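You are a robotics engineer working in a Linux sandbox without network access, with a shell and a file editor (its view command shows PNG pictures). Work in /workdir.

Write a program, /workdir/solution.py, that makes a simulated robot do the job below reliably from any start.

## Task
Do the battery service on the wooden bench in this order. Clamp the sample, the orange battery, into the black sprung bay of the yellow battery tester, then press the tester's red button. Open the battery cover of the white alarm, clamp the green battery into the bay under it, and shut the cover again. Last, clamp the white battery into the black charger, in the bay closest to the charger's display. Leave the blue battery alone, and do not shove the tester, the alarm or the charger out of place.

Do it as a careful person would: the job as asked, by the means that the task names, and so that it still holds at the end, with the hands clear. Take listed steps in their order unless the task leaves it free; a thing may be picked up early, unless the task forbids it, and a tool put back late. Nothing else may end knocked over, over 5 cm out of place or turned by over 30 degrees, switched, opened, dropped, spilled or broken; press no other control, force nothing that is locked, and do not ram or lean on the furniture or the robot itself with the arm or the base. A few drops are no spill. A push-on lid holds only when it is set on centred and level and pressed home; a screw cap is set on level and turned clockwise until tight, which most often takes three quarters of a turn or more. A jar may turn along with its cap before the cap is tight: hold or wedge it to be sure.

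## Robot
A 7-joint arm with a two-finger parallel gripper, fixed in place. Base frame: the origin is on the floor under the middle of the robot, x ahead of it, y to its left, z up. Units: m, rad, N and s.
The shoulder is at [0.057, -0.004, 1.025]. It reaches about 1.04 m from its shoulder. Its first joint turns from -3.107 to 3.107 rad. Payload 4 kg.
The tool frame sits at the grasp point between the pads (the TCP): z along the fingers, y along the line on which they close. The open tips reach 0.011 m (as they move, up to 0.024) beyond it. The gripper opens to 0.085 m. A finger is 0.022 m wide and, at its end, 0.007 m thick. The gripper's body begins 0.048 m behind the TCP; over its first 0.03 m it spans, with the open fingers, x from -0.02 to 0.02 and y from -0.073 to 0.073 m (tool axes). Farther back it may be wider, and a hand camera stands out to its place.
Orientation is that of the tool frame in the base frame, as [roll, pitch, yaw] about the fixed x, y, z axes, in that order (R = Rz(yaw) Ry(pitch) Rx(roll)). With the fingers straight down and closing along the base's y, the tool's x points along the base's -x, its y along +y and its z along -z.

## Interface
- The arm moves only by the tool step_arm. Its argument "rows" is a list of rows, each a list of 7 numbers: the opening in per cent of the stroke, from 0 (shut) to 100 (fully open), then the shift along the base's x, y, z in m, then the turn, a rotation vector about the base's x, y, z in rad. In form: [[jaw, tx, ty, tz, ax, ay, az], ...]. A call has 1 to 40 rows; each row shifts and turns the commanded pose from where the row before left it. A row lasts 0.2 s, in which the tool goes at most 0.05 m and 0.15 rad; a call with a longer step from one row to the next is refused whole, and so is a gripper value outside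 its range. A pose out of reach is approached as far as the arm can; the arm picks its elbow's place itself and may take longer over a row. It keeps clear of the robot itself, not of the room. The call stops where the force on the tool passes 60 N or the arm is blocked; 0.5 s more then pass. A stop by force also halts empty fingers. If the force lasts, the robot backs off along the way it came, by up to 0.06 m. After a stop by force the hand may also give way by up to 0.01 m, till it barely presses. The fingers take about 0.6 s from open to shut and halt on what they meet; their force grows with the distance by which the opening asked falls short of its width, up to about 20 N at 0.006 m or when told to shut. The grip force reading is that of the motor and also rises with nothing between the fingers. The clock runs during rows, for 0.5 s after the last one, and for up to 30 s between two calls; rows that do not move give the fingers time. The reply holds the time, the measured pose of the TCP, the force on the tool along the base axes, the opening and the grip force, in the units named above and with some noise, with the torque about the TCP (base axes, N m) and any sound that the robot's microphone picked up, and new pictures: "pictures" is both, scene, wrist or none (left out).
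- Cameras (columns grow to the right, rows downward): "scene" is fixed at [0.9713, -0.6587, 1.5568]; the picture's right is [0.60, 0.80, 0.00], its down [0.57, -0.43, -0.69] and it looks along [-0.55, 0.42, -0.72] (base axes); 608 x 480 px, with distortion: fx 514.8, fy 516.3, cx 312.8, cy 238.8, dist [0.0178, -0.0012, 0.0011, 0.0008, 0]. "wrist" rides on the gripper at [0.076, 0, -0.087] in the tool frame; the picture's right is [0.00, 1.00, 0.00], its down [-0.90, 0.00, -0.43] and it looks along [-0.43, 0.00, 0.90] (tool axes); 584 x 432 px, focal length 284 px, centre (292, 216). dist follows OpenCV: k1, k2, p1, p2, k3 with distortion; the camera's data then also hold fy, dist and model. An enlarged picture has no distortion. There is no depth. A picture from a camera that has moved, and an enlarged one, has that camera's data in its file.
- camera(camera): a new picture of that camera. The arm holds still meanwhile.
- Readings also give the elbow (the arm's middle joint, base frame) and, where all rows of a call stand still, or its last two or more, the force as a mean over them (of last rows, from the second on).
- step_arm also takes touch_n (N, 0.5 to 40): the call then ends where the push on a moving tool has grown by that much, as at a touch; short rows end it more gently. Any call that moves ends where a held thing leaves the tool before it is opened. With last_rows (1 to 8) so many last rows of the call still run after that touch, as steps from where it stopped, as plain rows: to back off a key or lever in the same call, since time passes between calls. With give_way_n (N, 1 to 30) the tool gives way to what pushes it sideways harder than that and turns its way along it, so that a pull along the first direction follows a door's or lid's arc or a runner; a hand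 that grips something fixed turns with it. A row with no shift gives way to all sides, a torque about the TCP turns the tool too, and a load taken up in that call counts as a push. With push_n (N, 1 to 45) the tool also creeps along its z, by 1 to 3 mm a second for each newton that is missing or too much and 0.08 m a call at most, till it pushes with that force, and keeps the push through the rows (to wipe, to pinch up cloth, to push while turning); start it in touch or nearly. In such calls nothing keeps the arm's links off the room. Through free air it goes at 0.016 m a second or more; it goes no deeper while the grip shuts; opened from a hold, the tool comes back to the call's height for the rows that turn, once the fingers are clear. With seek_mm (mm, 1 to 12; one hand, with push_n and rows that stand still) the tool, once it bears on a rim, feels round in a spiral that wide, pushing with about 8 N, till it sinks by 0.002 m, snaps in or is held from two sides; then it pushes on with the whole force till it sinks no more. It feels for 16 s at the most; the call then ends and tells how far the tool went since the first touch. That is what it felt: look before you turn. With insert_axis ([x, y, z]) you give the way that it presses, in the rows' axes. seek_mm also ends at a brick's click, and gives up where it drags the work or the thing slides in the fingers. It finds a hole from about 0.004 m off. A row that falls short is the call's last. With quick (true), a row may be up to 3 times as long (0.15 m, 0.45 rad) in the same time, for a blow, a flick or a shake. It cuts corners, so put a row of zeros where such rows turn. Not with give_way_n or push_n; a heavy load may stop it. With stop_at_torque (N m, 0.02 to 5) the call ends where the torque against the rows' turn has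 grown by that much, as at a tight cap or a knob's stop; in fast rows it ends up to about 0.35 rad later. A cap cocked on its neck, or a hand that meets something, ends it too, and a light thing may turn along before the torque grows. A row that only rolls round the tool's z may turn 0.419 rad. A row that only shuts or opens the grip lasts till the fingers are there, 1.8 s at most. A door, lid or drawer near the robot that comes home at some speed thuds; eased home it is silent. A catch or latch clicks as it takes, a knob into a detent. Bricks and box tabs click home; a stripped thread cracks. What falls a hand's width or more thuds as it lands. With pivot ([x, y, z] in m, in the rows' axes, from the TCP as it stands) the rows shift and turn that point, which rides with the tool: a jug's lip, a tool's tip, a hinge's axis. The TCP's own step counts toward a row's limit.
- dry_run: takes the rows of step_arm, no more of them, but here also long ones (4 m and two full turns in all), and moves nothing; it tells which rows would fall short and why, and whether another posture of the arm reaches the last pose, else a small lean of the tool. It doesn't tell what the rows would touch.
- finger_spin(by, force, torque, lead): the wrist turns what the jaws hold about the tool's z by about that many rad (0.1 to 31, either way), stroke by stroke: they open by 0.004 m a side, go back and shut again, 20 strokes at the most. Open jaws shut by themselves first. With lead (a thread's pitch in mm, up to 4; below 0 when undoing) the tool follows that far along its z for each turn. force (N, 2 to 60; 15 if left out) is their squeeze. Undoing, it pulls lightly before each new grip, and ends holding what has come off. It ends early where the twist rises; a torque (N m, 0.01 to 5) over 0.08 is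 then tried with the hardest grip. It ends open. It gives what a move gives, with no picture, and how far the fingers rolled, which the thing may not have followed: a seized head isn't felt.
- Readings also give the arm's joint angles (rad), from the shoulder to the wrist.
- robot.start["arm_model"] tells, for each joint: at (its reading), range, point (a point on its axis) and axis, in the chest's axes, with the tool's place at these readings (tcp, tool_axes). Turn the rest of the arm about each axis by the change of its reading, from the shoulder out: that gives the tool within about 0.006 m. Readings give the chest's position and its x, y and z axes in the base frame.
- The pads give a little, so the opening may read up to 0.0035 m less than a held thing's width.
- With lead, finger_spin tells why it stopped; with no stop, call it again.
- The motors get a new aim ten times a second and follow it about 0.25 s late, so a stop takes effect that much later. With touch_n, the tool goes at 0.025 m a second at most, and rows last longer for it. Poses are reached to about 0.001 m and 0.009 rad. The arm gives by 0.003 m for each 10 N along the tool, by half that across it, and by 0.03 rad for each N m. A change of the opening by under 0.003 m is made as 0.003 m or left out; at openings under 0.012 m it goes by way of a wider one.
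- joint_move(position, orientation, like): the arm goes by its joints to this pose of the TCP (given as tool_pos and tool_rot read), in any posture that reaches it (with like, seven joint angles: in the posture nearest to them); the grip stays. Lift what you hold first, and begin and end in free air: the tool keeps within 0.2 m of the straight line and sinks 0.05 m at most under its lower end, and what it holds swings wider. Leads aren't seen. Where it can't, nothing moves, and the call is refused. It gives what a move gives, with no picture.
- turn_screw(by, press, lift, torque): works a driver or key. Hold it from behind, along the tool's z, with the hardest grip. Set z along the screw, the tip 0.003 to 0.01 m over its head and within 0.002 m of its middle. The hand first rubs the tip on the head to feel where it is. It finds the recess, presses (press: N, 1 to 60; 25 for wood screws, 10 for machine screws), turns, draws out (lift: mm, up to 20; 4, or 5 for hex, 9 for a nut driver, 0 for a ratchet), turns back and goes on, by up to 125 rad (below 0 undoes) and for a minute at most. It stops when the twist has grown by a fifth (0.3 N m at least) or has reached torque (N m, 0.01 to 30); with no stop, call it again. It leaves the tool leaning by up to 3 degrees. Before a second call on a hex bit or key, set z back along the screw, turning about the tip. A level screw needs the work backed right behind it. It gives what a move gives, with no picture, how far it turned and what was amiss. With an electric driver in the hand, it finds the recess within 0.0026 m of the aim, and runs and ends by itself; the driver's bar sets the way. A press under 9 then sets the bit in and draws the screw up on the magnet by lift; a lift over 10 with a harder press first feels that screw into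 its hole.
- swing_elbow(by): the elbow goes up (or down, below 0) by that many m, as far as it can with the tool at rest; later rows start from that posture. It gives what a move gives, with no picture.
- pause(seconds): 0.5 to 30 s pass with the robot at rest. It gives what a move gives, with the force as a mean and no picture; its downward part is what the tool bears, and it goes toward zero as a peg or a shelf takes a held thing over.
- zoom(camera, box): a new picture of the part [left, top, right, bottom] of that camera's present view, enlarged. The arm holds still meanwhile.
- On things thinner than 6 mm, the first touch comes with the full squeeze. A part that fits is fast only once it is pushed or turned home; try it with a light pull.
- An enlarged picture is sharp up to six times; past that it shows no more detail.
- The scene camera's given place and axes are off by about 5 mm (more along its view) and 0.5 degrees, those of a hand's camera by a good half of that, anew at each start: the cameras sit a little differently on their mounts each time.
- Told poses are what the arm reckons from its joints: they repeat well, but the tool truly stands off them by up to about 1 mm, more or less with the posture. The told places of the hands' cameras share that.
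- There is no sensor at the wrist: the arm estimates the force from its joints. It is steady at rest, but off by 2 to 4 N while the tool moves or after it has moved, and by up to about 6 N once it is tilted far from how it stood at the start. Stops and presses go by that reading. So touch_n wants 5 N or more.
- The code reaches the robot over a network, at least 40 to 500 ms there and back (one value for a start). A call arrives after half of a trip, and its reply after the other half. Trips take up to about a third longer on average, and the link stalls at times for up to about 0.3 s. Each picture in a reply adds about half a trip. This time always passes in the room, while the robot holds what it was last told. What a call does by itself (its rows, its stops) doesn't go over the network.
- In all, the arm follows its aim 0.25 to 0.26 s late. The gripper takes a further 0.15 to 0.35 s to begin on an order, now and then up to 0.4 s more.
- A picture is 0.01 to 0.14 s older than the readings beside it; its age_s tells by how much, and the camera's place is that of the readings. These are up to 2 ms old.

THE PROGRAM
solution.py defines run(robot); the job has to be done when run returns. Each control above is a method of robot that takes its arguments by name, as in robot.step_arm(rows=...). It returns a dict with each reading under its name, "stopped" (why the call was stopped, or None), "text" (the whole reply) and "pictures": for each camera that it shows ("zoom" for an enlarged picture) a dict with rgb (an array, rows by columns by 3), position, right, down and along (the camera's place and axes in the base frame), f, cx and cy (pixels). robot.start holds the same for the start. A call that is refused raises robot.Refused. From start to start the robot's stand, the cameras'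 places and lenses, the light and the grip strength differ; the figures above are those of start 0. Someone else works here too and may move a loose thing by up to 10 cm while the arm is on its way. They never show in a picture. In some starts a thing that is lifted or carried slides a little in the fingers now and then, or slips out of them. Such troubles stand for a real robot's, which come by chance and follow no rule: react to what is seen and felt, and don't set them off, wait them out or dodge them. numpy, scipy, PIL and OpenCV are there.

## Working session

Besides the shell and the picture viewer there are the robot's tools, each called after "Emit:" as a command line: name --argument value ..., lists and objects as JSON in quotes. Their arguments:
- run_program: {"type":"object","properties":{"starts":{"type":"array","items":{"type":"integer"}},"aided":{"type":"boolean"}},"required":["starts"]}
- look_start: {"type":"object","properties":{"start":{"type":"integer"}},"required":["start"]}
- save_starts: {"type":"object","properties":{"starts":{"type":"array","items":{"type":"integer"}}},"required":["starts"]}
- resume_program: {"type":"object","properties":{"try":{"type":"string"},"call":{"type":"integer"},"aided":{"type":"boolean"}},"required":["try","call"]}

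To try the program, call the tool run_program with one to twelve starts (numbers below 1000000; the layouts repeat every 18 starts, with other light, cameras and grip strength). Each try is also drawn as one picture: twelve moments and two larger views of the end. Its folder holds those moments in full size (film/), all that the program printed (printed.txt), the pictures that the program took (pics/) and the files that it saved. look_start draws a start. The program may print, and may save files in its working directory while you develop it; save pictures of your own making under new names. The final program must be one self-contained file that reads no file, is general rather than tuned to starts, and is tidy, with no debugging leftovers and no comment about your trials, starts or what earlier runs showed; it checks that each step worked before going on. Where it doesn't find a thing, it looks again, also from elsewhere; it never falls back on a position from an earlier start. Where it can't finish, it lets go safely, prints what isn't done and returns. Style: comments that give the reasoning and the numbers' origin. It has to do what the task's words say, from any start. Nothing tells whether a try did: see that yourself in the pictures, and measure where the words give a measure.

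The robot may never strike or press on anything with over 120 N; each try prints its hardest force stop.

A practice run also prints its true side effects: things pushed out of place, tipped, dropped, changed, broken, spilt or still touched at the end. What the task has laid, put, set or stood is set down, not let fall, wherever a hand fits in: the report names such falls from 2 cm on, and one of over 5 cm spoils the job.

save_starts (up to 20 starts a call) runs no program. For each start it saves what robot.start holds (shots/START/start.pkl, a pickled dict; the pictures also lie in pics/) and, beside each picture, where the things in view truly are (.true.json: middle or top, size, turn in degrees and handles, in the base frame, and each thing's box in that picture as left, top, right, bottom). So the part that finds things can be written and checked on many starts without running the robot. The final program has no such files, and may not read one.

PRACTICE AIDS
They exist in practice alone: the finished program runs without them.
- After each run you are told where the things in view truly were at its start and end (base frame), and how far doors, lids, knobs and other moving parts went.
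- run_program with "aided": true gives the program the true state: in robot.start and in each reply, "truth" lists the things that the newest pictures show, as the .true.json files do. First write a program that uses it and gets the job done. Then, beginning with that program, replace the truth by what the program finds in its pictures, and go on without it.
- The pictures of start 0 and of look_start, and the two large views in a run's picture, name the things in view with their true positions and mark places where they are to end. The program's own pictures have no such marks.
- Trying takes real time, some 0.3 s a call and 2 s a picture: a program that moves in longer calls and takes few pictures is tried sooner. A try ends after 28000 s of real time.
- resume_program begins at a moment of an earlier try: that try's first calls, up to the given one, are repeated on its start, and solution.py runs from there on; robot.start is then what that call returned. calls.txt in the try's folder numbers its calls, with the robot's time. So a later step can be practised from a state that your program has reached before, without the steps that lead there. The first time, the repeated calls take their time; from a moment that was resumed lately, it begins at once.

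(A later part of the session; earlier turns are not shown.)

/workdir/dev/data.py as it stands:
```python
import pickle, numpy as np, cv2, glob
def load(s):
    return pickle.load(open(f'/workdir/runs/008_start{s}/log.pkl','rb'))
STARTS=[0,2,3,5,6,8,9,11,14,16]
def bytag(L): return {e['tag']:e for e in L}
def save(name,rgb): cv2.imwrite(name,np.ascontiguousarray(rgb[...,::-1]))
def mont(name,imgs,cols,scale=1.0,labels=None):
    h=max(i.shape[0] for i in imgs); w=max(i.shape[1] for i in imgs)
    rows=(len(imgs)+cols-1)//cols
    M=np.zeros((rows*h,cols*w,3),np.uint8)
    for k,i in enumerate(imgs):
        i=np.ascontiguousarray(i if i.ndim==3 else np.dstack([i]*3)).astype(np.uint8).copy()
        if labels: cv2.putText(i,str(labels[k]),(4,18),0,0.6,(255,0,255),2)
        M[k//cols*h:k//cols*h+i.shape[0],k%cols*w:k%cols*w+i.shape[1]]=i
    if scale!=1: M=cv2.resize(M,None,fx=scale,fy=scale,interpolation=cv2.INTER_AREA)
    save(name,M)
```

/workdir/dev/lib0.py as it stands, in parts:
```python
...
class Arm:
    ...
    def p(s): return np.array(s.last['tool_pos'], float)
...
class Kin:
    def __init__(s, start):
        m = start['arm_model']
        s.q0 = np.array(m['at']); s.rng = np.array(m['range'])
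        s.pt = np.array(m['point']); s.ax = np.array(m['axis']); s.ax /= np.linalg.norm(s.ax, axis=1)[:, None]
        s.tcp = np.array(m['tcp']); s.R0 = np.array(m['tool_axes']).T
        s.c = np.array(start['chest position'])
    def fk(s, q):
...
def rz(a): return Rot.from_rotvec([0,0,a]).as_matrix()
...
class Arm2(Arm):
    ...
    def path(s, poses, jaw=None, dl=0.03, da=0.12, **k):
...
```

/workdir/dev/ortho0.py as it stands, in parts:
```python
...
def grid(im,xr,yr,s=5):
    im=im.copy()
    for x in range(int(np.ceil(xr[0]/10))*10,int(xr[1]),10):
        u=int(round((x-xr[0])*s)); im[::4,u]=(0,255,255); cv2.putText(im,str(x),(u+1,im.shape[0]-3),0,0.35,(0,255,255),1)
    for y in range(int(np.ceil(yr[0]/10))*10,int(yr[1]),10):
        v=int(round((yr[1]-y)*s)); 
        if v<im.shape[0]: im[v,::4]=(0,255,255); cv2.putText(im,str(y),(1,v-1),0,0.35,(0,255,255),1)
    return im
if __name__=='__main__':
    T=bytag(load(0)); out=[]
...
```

View /tmp/a.png

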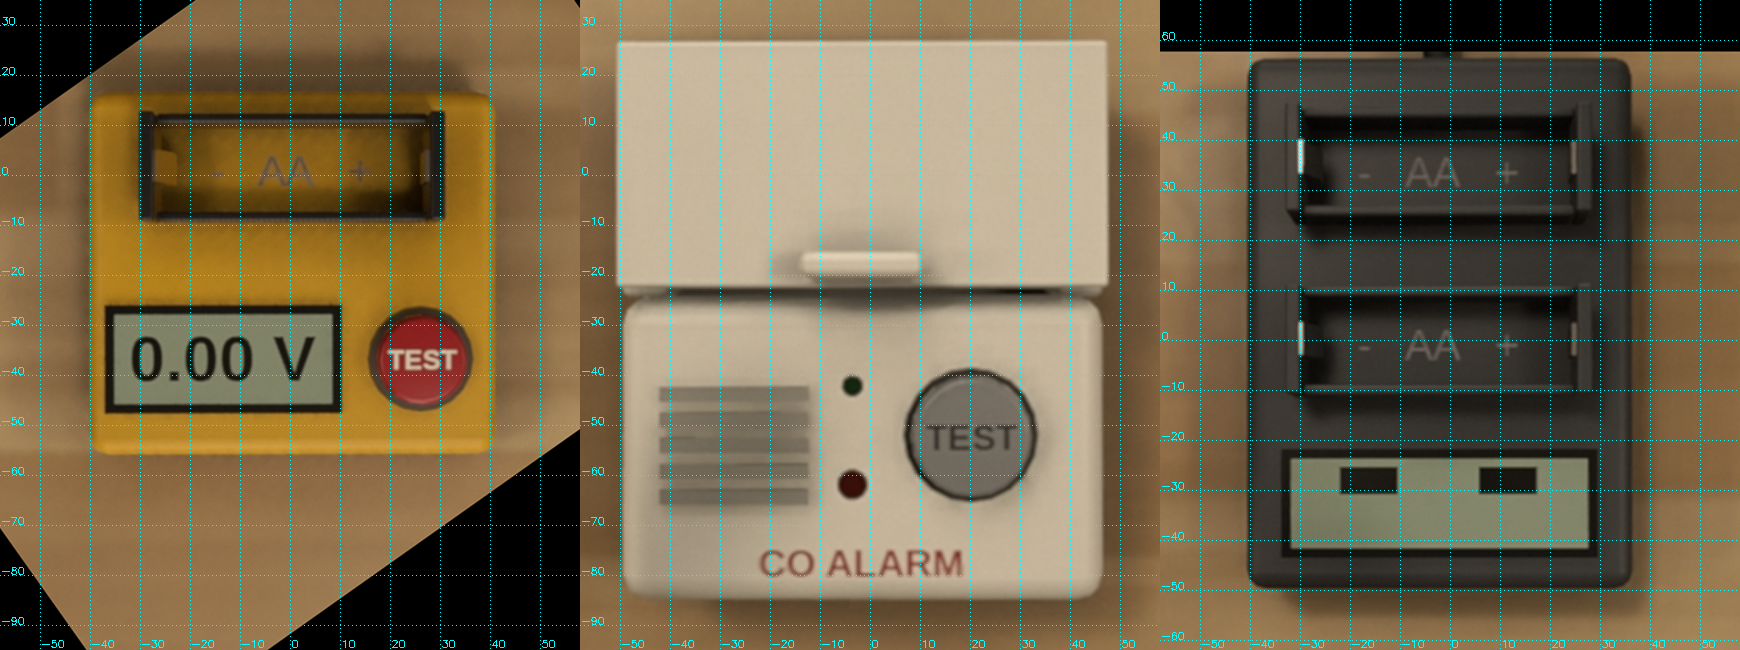

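```bash
cd /workdir/dev; cat > ba.py <<'E'
# offline bundle adjustment of the devices' marks
from data import *
from lib0 import rz,D
from scipy.spatial.transform import Rotation as Rot
from scipy.optimize import least_squares
import sys
YEL=(190,135,20); BLK=(30,28,22); LCD=(135,140,110); RED=(150,35,35); WH=(205,190,160); GREY=(120,110,95); DK=(60,55,50); WOOD=(160,125,80)
# name: kind,x,y,z,w,h,inside,outside
M={'tester':{'frame':['r',-13.5,-38,0.3,47,21,BLK,YEL],'lcd':['r',-13,-38,0.3,44,18,LCD,BLK],'ring':['c',26,-38,1,20.5,20.5,BLK,YEL],'button':['c',26,-38,3.5,17,17,RED,BLK],
             'endm':['rx',-27.8,0,11,2.7,21,BLK,YEL],'endp':['rx',27.8,0,11,2.7,21,BLK,YEL]},
   'alarm':{'button':['c',22,-52,21,26.5,26.5,DK,WH],'led1':['c',-2,-42,20.5,4,4,BLK,WH],'led2':['c',-2,-62,20.5,6,6,BLK,WH],
            **{f'vent{i}':['r',-25.5,-44-5.1*i,20.3,30,3,GREY,WH] for i in range(5)},'cover':['r',0,2.5,22,98.5,49,WH,WOOD],'front':['r',0,-55,17,96,60,WH,WOOD]},
   'charger':{'lcd':['r',0,-31.5,0.3,59.5,18,LCD,BLK],'bar1':['r',-14,-27,0.3,11.5,5,BLK,LCD],'bar2':['r',14,-27,0.3,11.5,5,BLK,LCD],'body':['r',0,4.5,-3,76.5,106,DK,WOOD]}}
def outline(kind,x,y,z,w,h,n=None):
    if kind=='c':
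        a=np.linspace(0,2*np.pi,40 if n is None else n,endpoint=False)
        P=np.c_[x+w/2*np.cos(a),y+w/2*np.sin(a),z+0*a]; T=np.c_[-np.sin(a),np.cos(a),0*a]
    else:
        s=np.linspace(-0.38,0.38,10); o=0*s
        P=np.r_[np.c_[s*w,o-h/2],np.c_[o+w/2,s*h],np.c_[s*w,o+h/2],np.c_[o-w/2,s*h]]+[x,y]; P=np.c_[P,np.full(40,z)]
        T=np.repeat([[1,0,0],[0,1,0],[-1,0,0],[0,-1,0]],10,0).astype(float)
        if kind=='rx':
            k=np.r_[0:10,20:30,(10 if x>0 else 30)+np.arange(10)]; P=P[k]; T=T[k]
    return P/1000,T
def proj(pic,m,P):
    A=np.array([pic['right'],pic['down'],pic['along']]); d=((P-pic['position'])@A.T-m[:3])@Rot.from_rotvec(m[3:]).as_matrix()
    return np.array([pic['cx']-0.5,pic['cy']-0.5])+pic['f']*d[...,:2]/d[...,2:],d[...,2]
def search(pic,m,P,T,step,rng):
    uv,z=proj(pic,m,P); t=proj(pic,m,P+1e-4*T)[0]-uv; t/=np.linalg.norm(t,axis=1)[:,None]; n=np.c_[-t[:,1],t[:,0]]
    k=pic['f']/z; s=np.linspace(-1,1,41)*rng
    S=(uv[:,None]+n[:,None]*(s[None,:]*k[:,None])[...,None]).astype(np.float32)
    if 'g' not in pic:
        im=cv2.GaussianBlur(pic['rgb'].astype(np.float32),(0,0),0.8); pic['g']=(cv2.Sobel(im,-1,1,0)/8,cv2.Sobel(im,-1,0,1)/8)
    g=sum(cv2.remap(pic['g'][i],S[...,0],S[...,1],cv2.INTER_CUBIC)*n[:,None,i,None] for i in (0,1))
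    r=-(g@step)/np.linalg.norm(step)
    j=np.argmax(r*np.exp(-0.5*(s/rng)**2),1)
    for it in range(3):
        j=np.clip(j,1,39); i=np.arange(len(j)); j=j+np.argmax(np.c_[r[i,j-1],r[i,j],r[i,j+1]],1)-1
    ok=(j>0)&(j<40); j=np.clip(j,1,39); a,b,c=r[i,j-1],r[i,j],r[i,j+1]
    off=s[j]+(s[1]-s[0])*np.clip(0.5*(a-c)/np.minimum(a-2*b+c,-1e-6),-1,1)
    ok&=b>3
    return uv+n*(off*k)[:,None],n,ok
def fit(views,poses,m,rng,fit_m=True):
    obs=[]
    for k,pic in views:
        R=rz(poses[k][3])
        for nm,s in M[k].items():
            P,T=outline(*s[:6]); e,n,ok=search(pic,m,P@R.T+poses[k][:3],T@R.T,np.subtract(s[6],s[7]).astype(float),rng)
            obs.append((k,nm,pic,e,n,ok))
    keys=list(poses)
    def res(x,detail=False):
        mm=x[:6]; out=[]
        for k,nm,pic,e,n,ok in obs:
            if nm in SKIP and not detail: continue
            q=x[6+4*keys.index(k):][:4]; P=outline(*M[k][nm][:6])[0]@rz(q[3]).T+q[:3]; uv,z=proj(pic,mm,P)
            out.append((((uv-e)*n).sum(1)*z/pic['f']*1000*ok))
        return out if detail else np.r_[np.concatenate(out),mm[:3]/0.003*0.3,mm[3:]/0.005*0.3]
    x=np.r_[m,np.concatenate([poses[k] for k in keys])]
    r=least_squares(res,x,loss='soft_l1',f_scale=rng*1000/5,x_scale=1e-3,max_nfev=15)
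    return r.x[:6],{k:r.x[6+4*i:][:4] for i,k in enumerate(keys)},obs,r
SKIP={'endm','endp','cover','front','body','button_'}
if __name__=='__main__':
    S={}
    for s in STARTS:
        T=bytag(load(s))
        views=[(k,T[t]['pic']) for k in M for t in T if t.startswith(k) and t[-1].isdigit()]
        poses={k:np.r_[T['tester0']['dev'][k]['c'],D(T['tester0']['dev'][k]['yaw'])] for k in M}
        S[s]=dict(views=views,poses=poses,truth=dict(poses),m=np.zeros(6))
    # coarse: per-view brute force shift to start
    for s,d in S.items():
        for rng in (0.004,0.003,0.002):
            d['m'],d['poses'],d['obs'],r=fit(d['views'],d['poses'],d['m'],rng)
    for it in range(5):
        for s,d in S.items():
            d['m'],d['poses'],d['obs'],r=fit(d['views'],d['poses'],d['m'],0.0012)
            if it==4: print(s,np.round(d['m']*1000,1),[np.round((d['poses'][k]-d['truth'][k])*[1e3,1e3,1e3,57.3],1) for k in M],'med',np.round(np.median(np.abs(r.fun[r.fun!=0])),3))
        for k in M:
            for nm,sh in M[k].items():
                def res(x):
                    P0=outline(sh[0],*x)[0]; out=[]
                    for s,d in S.items():
                        q=d['poses'][k]; P=P0@rz(q[3]).T+q[:3]
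                        for kk,n2,pic,e,n,ok in d['obs']:
                            if kk==k and n2==nm:
                                uv,z=proj(pic,d['m'],P); out.append(((uv-e)*n).sum(1)*z/pic['f']*1000*ok)
                    return np.r_[np.concatenate(out),0.05*(x-sh[1:6])]
                r=least_squares(res,np.array(sh[1:6],float),loss='soft_l1',f_scale=0.15); sh[1:6]=list(r.x)
                if it==4: print(k,nm,np.round(r.x,2),np.round(np.median(np.abs(r.fun[r.fun!=0])),3))
    pickle.dump((M,{s:(d['m'],d['poses']) for s,d in S.items()}),open('ba.pkl','wb'))
E
time python ba.py
```

```text
0 [  2.6  -0.9   1.    2.9 -10.4  22.2] [array([ 1. ,  0.2, -1.1, -1.3]), array([ 1.7, -0.8, -0.2, -1.3]), array([ 1.4,  0.5, -0.4, -1.2])] med 0.099
2 [-2.9 -1.4 -0.6  2.5  0.1 17.5] [array([ 1.1, -0.5, -1. , -1. ]), array([ 2.1, -1.4, -1.3, -1.1]), array([ 1.1,  0. , -1. , -1. ])] med 0.082
3 [-3.7 -0.7  1.2 -4.4  3.9  7.2] [array([-0.3,  0.5, -0.8, -0.4]), array([ 0.8, -0.8,  0.1, -0.5]), array([-0.5,  0.4,  0.7, -0.3])] med 0.101
5 [-0.1 -2.4 -1.9 -6.3  0.7 14.8] [array([-0.6, -0.6, -0.8, -0.5]), array([-0.1, -2.8, -1.2, -0.8]), array([-0.6, -1.2, -1.1, -0.5])] med 0.059
6 [ 2.  -1.6  6.9 -6.5 -3.2  3.4] [array([-0.7,  1. , -1.3, -0.5]), array([ 0.4,  0.6, -1.3, -0.7]), array([ 0.2,  1.6, -1.1, -0.5])] med 0.074
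8 [ 0.5  2.1  2.9  2.3 -3.9 13.7] [array([ 1.1, -0.9, -0.7, -0.5]), array([ 2.2, -1.2, -0.9, -0.6]), array([ 1.9, -0.2, -0.9, -0.5])] med 0.073
9 [ 2.   1.6 -1.5  4.2 -6.  12.1] [array([-1.3, -0.3, -0.6, -0.8]), array([-0.5, -1.9, -0.6, -0.7]), array([-0.8, -0.9, -0.8, -0.5])] med 0.063
11 [-4.   0.2  6.3  4.4 11.2  1.2] [array([-0.5,  1.8, -1.2, -0.2]), array([ 0.9,  0.1, -2.1, -0.2]), array([ 0.4,  1.5, -1.5, -0.3])] med 0.106
14 [ 0.1 -0.3  0.7 -1.3 13.4 -8. ] [array([ 1.6, -1.2, -0.5,  0.5]), array([ 2.1, -1.9, -1.6,  0.2]), array([ 1.4, -0.3, -0.6,  0.5])] med 0.124
16 [ 0.6 -3.  -0.   0.6 -2.3 12.9] [array([ 0.3, -1.4, -0.6, -0.7]), array([ 1.2, -2.3, -0.6, -0.9]), array([ 0.2, -0.9, -0.8, -0.7])] med 0.09
tester frame [-13.25 -37.94   0.74  47.19  21.66] 0.095
tester lcd [-13.26 -37.95   0.79  43.34  17.77] 0.098
tester ring [ 26.08 -37.91   0.15  20.91  20.5 ] 0.105
tester button [ 26.12 -38.23   3.19  17.01  17.  ] 0.228
tester endm [ -95.56   -0.58   10.26 -134.13   19.95] 0.116
tester endp [ 3.45 -0.44  8.19 52.46 20.22] 0.231
alarm button [ 21.78 -52.    20.25  26.73  26.5 ] 0.095
alarm led1 [ -1.91 -42.23  20.42   4.02   4.  ] 0.068
alarm led2 [ -1.86 -61.91  20.37   5.82   6.  ] 0.064
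alarm vent0 [-25.51 -43.91  20.59  29.97   3.24] 0.073
alarm vent1 [-25.5  -49.01  20.5   30.     3.29] 0.079
alarm vent2 [-25.49 -54.13  20.52  29.98   3.29] 0.064
alarm vent3 [-25.48 -59.23  20.51  29.99   3.31] 0.066
alarm vent4 [-25.47 -64.39  20.49  29.98   3.37] 0.071
alarm cover [-9.000e-02  2.110e+00  2.032e+01  9.808e+01  4.906e+01] 0.127
alarm front [ 8.000e-02 -5.531e+01  1.651e+01  9.757e+01  6.107e+01] 0.12
charger lcd [  0.16 -31.6    0.78  59.07  17.77] 0.065
charger bar1 [-13.95 -27.03   0.71  11.47   5.32] 0.066
charger bar2 [ 13.8  -27.03   0.65  11.43   5.29] 0.063
charger body [  0.11   4.02  -3.28  78.24 106.34] 0.116
real	0m35.801s
user	1m1.707s
sys	0m0.699s
```

```bash
cd /workdir/dev; cat > avg.py <<'E'
from ba import *
from ortho0 import grid
M,S=pickle.load(open('ba.pkl','rb'))
def ortho(pic,m,q,z,xr,yr,s):
    xs=xr[0]+(np.arange((xr[1]-xr[0])*s))/s; ys=yr[1]-(np.arange((yr[1]-yr[0])*s))/s
    X,Y=np.meshgrid(xs,ys); P=np.stack([X,Y,0*X+z],-1)/1000@rz(q[3]).T+q[:3]
    uv=proj(pic,m,P)[0].astype(np.float32)
    return cv2.remap(pic['rgb'],uv[...,0],uv[...,1],cv2.INTER_CUBIC).astype(float)
out=[]
xr=(-36,36); yr=(-16,16); s=12
for k,zs in (('tester',(0.3,8,11)),('charger',(0.3,8,11))):
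    for z in zs:
        acc=[]
        for st in STARTS:
            T=bytag(load(st)); m,poses=S[st]
            acc+=[ortho(T[t]['pic'],m,poses[k],z,xr,yr,s) for t in T if t.startswith(k) and t[-1].isdigit()]
        im=np.mean(acc,0); im=np.clip(im*(1.3 if k=='tester' else 2.2),0,255).astype(np.uint8)
        out.append(grid(im,xr,yr,s))
mont('/tmp/a.png',[out[i] for i in (0,3,1,4,2,5)],2)
E
python avg.py
```

```text
(no output)
```

View /tmp/a.png

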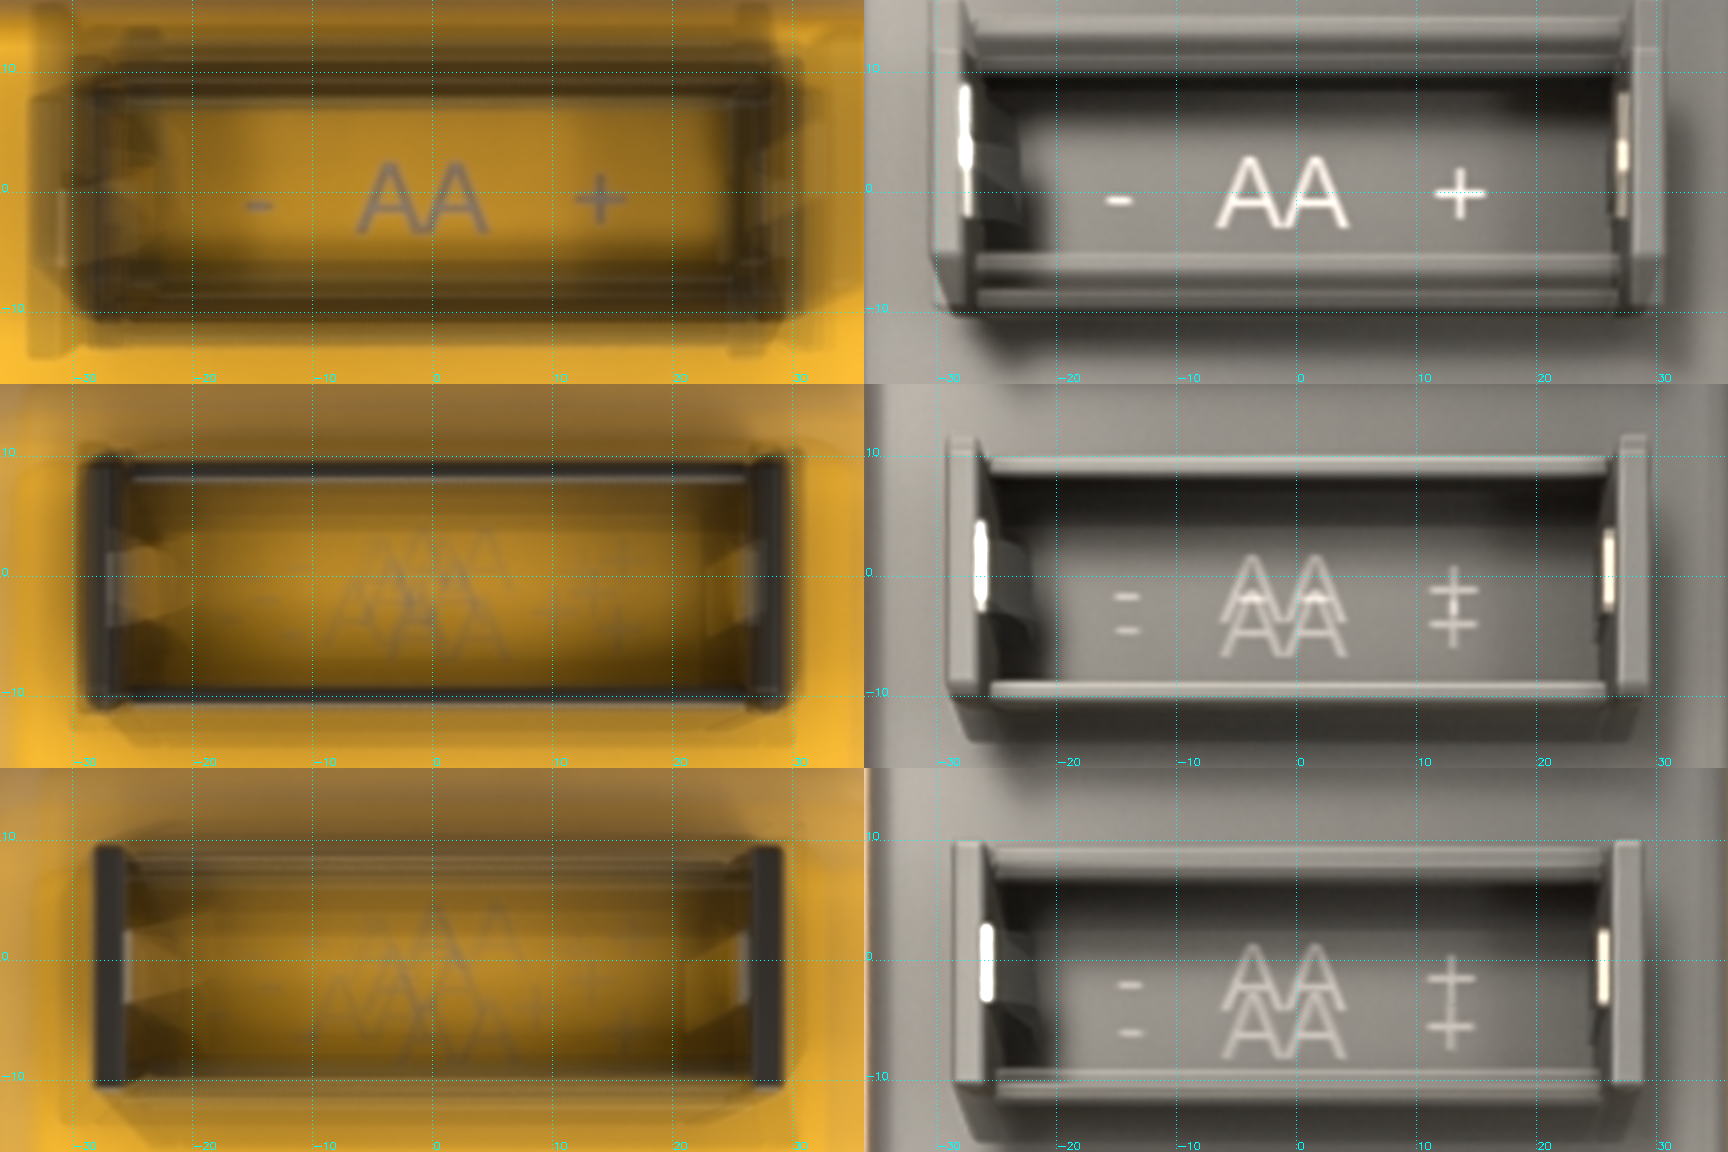

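```bash
cd /workdir/dev; ls ../runs/006_start0/pics | grep png | tr '\n' ' '; cat >> data.py <<'E'
import json
def loadpic(path):
    d=json.load(open(path.replace('.png','.json'))); d={k:(np.array(v) if isinstance(v,list) else v) for k,v in d.items()}
    d['rgb']=cv2.imread(path)[...,::-1].copy(); return d
E
cat > avg2.py <<'E'
from ba import *
import ba
from ortho0 import grid
M2,S=pickle.load(open('ba.pkl','rb')); ba.M.update(M2)
def ortho(pic,m,q,z,xr,yr,s):
    xs=xr[0]+(np.arange((xr[1]-xr[0])*s))/s; ys=yr[1]-(np.arange((yr[1]-yr[0])*s))/s
    X,Y=np.meshgrid(xs,ys); P=np.stack([X,Y,0*X+z],-1)/1000@rz(q[3]).T+q[:3]
    uv=proj(pic,m,P)[0].astype(np.float32)
    return cv2.remap(pic['rgb'],uv[...,0],uv[...,1],cv2.INTER_CUBIC)
m,poses=S[0]; out=[]
for n in ('027','028'):
    pic=loadpic(glob.glob(f'../runs/006_start0/pics/{n}_*.png')[0]); p={'alarm':poses['alarm']}; mm=m
    for rng in (0.004,0.002,0.001): mm,p,obs,r=fit([('alarm',pic)],p,mm,rng)
    print(mm,p,pic['position'],np.median(np.abs(r.fun)))
    xr=(-54,54); yr=(-90,50); s=6
    out+=[pic['rgb'],grid(ortho(pic,mm,p['alarm'],11,xr,yr,s),xr,yr,s)]
mont('/tmp/a.png',[out[1],out[3],np.vstack([out[0],out[2]])],3)
E
python avg2.py
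```

```text
000_scene.png 000_wrist.png 010_zoom.png 012_zoom.png 016_zoom.png 018_zoom.png 024_zoom.png 027_zoom.png 028_zoom.png 036_zoom.png 042_zoom.png 045_zoom.png 046_zoom.png 060_zoom.png 061_zoom.png 064_zoom.png 066_zoom.png 068_zoom.png 069_zoom.png 087_zoom.png 091_zoom.png 092_zoom.png 098_zoom.png 100_zoom.png 103_zoom.png 114_zoom.png 122_zoom.png 127_zoom.png 129_zoom.png 130_zoom.png 147_zoom.png 148_zoom.png 151_zoom.png 153_zoom.png 155_zoom.png 156_zoom.png 174_zoom.png 177_zoom.png 178_zoom.png [-3.21974805e-10 -2.16643645e-10  9.47822700e-11  2.89407410e-03
  3.15682305e-03  1.07011448e-05] {'alarm': array([ 0.4606738 , -0.52181467,  0.86160991, -2.33939431])} [ 0.4596 -0.5217  1.0622] 0.13041643349875082
[ 3.46311425e-11  2.67226668e-11  1.34138851e-11 -3.24594667e-05
 -2.70989812e-05 -1.33397862e-07] {'alarm': array([ 0.46032446, -0.52227799,  0.86217809, -2.36013054])} [ 0.4596 -0.5218  1.0622] 0.0
```

View /tmp/a.png

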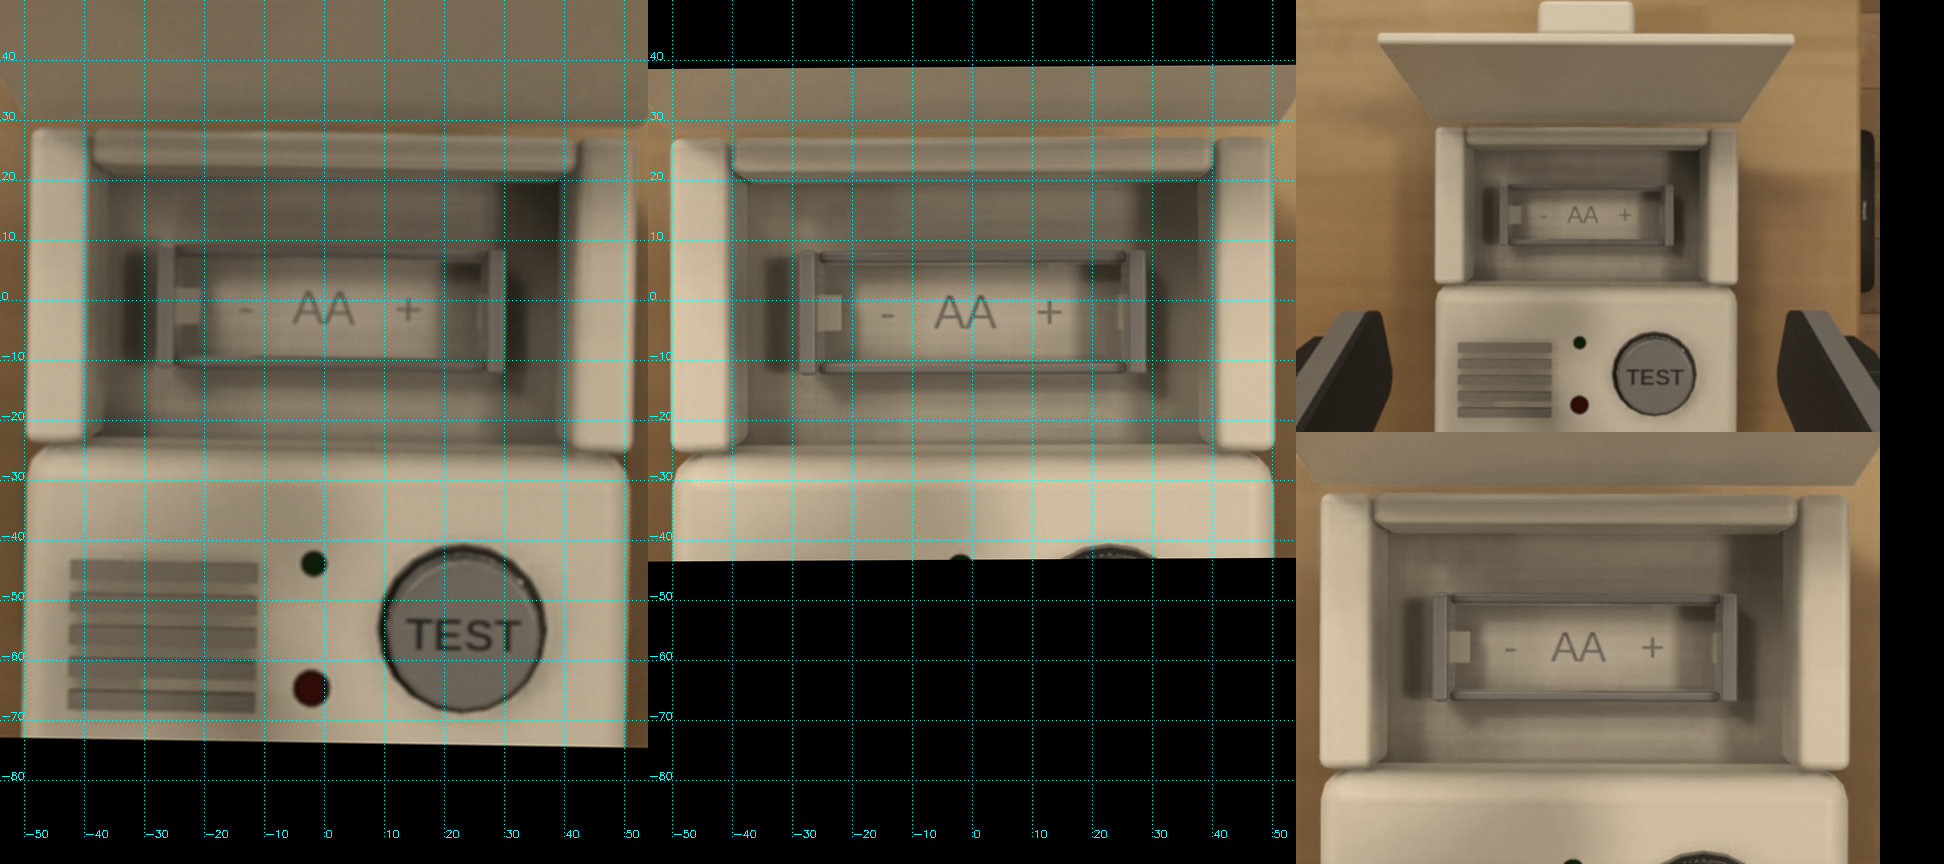

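```bash
cd /workdir; sed -n '/^def run/,$p' runs/006_start0/solution.py; python - <<'E'
import pickle, numpy as np
np.set_printoptions(precision=3,suppress=True,linewidth=200)
for s in range(18):
    d=pickle.load(open(f'shots/{s}/start.pkl','rb')); print(s,np.array(d['tool_pos']),np.array(d['tool_rot']),np.array(d['joint angles']),d['chest position'])
print({k:np.array(v) for k,v in d['arm_model'].items()})
E
```

```text
def run(robot):
    a = Arm2(robot); kin = Kin(robot.start)
    jmove(a, kin, [0.42,-0.35,1.05], tool_R(D(-45))); a.sync()
    bay=np.array([0.457,-0.5207,0.862]); B=rz(D(-135))
    W=lambda x,y,z: bay+B@[x,y,z]
    P=W(0,0.0297,0.018); u=-B[:,0]
    def arc(r,ang,off=0):   # point on the cover: r from hinge, off above hinge plane
        return P+B@rx(-ang)@[0,-r,off]
    R=tool_R(D(-45),D(50))
    tcp=arc(0.0467,0,0.006)-TIP*R[:,2]+0.011*R[:,0]
    a.to(tcp+[0,0,0.03],R,jaw=42); a.to(tcp); a.to(tcp,jaw=0); brief(a,'tab')
    a.path([(P+Rot.from_rotvec(u*D(t)).apply(tcp-P), Rot.from_rotvec(u*D(t)).as_matrix()@R) for t in np.arange(2.5,50.1,2.5)]); brief(a,'50'); a.show()
    a.to(a.cp,jaw=42); a.to(a.cp+[0,0,0.02]); szoom(a,bay)
    R=tool_R(D(-45),D(50))
    cor=lambda ang: arc(0.043,ang,0.0)-TIP*R[:,2]-0.011*R[:,0]
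    a.to(cor(D(37))-0.035*R[:,2]+[0,0,0.03],R); zoom(a,bay,2)
    a.to(cor(D(37))-0.035*R[:,2],jaw=0); a.to(cor(D(37))); szoom(a,bay)
    a.path([(cor(D(t)),R) for t in np.arange(40,90.1,5)]); brief(a,'90'); szoom(a,bay)
    for t in (95,100,103,106):
        a.to(cor(D(t))); brief(a,str(t))
    szoom(a,bay)
    a.to(a.cp-0.04*R[:,2]); a.to(W(0,-0.03,0.09),tool_R(D(-45),D(25.5)),jaw=100); zoom(a,bay,2); zoom(a,bay,3.5)
    ih=pick(a,np.array([0.364,-0.3288,0.8572]),D(45))
    a.to(W(0,-0.02,0.085),tool_R(D(-135)))
    insert(a,bay,D(-135),ih,D(5))
    # close
    R=tool_R(D(-45),D(10))
    a.to(a.cp+[0,0,0.04]); 
    low=lambda pt: pt-TIP*R[:,2]+0.011*R[:,0]
    a.to(low(arc(0.052,D(105),0.004))+[0,0,0.03],R,jaw=42); a.show()
    edge=lambda ang: low(arc(0.052,ang,0.004)+0.009*R[:,2])
    a.to(edge(D(115))+[0,0,0.02]); a.to(edge(D(115))); a.show(); szoom(a,bay)
    a.path([(edge(D(t)),R) for t in np.arange(110,79,-5)]); brief(a,'80'); szoom(a,bay)
    a.path([(low(arc(0.043,D(t),0.004)),R) for t in np.arange(75,9,-5)]); brief(a,'10'); szoom(a,bay)
    for t in (7,5,3,1,-1,-3,-5,-7):
        a.to(low(arc(0.043,D(t),0.004))); brief(a,f'shut {t}')
        if a.last['force'][2]>15: break
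    a.to(a.cp+[0,0,0.07],jaw=42); zoom(a,bay,2)
    ih=pick(a,np.array([0.442,-0.1947,0.8572]),D(-135))
    bay=np.array([0.7495,-0.4457,0.870])
    insert(a,bay,D(-135),ih,D(24)); a.show()
0 [0.455 0.066 1.093] [3.14  0.002 3.14 ] [-0.613  0.414 -1.171  1.445  0.38   1.529  2.599] [0.0001, -0.0, 1.025]
1 [0.376 0.019 1.124] [ 3.135 -0.002  3.137] [ 1.93  -0.517  1.222  1.63   0.482  1.684  2.443] [0.0001, 0.0001, 1.0249]
2 [ 0.422 -0.182  1.087] [-3.142  0.    -3.141] [ 0.021  0.243  0.644  1.487 -0.147  1.459 -2.515] [0.0001, -0.0002, 1.0248]
3 [ 0.222 -0.403  1.073] [-3.141  0.    -3.141] [-1.168  0.295  0.033  1.417 -0.009  1.429 -1.941] [-0.0, -0.0001, 1.0249]
4 [ 0.458 -0.038  1.122] [-3.141  0.    -3.141] [ 0.84   0.571  1.677  1.412 -0.579  1.763 -2.409] [-0.0001, -0.0001, 1.025]
5 [ 0.303 -0.375  1.08 ] [-3.14   0.     3.141] [-0.712  0.332  0.421  1.368 -0.133  1.47  -2.018] [0.0001, -0.0, 1.0248]
6 [ 0.11  -0.36   1.153] [-3.141  0.     3.141] [-1.18   0.113  0.302  1.4   -0.033  1.634 -1.665] [-0.0002, 0.0001, 1.0247]
7 [0.377 0.003 1.148] [3.133 0.    3.138] [ 1.925 -0.548  1.18   1.555  0.508  1.78   2.454] [0.0001, -0.0001, 1.025]
8 [ 0.257 -0.381  1.07 ] [ 3.142  0.    -3.141] [-1.082  0.284  0.019  1.442 -0.005  1.415 -2.04 ] [-0.0, 0.0001, 1.025]
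9 [ 0.303 -0.346  1.092] [-3.142  0.    -3.141] [-0.902  0.262  0.08   1.401 -0.021  1.478 -2.161] [-0.0001, -0.0, 1.0248]
10 [ 0.431 -0.159  1.135] [ 3.142  0.    -3.142] [-0.016  0.222  0.522  1.344 -0.11   1.604 -2.62 ] [0.0002, 0.0001, 1.0249]
11 [ 0.06  -0.372  1.125] [ 3.142  0.001 -3.141] [-1.559  0.136  0.023  1.457 -0.003  1.546 -1.56 ] [0.0001, -0.0001, 1.0247]
12 [ 0.374 -0.041  1.163] [3.142 0.    3.141] [ 1.843 -0.579  1.141  1.501  0.546  1.861  2.541] [0.0002, 0.0, 1.0248]
13 [ 0.46  -0.009  1.098] [ 3.142  0.    -3.141] [ 0.925  0.599  1.684  1.485 -0.602  1.705 -2.449] [-0.0, 0.0001, 1.0248]
14 [ 0.43  -0.334  1.066] [-3.138  0.002 -3.142] [-0.515  0.459  0.377  1.216 -0.164  1.491 -2.272] [0.0, 0.0, 1.0248]
15 [ 0.306 -0.299  1.06 ] [3.142 0.    3.141] [-0.883  0.19   0.005  1.599 -0.002  1.351 -2.255] [0.0, -0.0001, 1.0248]
16 [ 0.062 -0.371  1.148] [-3.141  0.     3.141] [-1.189  0.134  0.457  1.398 -0.059  1.623 -1.503] [-0.0002, -0.0001, 1.0248]
17 [ 0.434 -0.106  1.065] [-3.141  0.002  3.142] [ 0.311  0.218  0.745  1.599 -0.15   1.382 -2.69 ] [0.0001, 0.0, 1.0247]
{'at': array([ 0.31 ,  0.219,  0.746,  1.599, -0.151,  1.382, -2.69 ]), 'range': array([[-3.054,  3.054],
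       [-2.199,  2.199],
       [-3.054,  3.054],
       [ 0.035,  2.531],
       [-3.054,  3.054],
       [-2.042,  2.042],
       [-3.054,  3.054]]), 'point': array([[ 0.06 ,  0.   , -0.128],
       [ 0.062, -0.005,  0.   ],
       [ 0.107,  0.003,  0.205],
       [ 0.153,  0.022,  0.41 ],
       [ 0.34 , -0.061,  0.37 ],
       [ 0.434, -0.106,  0.35 ],
       [ 0.434, -0.106,  0.183]]), 'axis': array([[ 0.   ,  0.   ,  1.   ],
       [-0.305,  0.952,  0.   ],
       [-0.207, -0.066, -0.976],
       [ 0.406,  0.902, -0.147],
       [-0.884,  0.429,  0.187],
       [ 0.437,  0.9  ,  0.   ],
       [-0.001,  0.   ,  1.   ]]), 'slides': array([False, False, False, False, False, False, False]), 'tcp': array([ 0.434, -0.106,  0.041]), 'tool_axes': array([[-1.   ,  0.   , -0.001],
       [ 0.   ,  1.   ,  0.   ],
       [ 0.001,  0.   , -1.   ]])}
```

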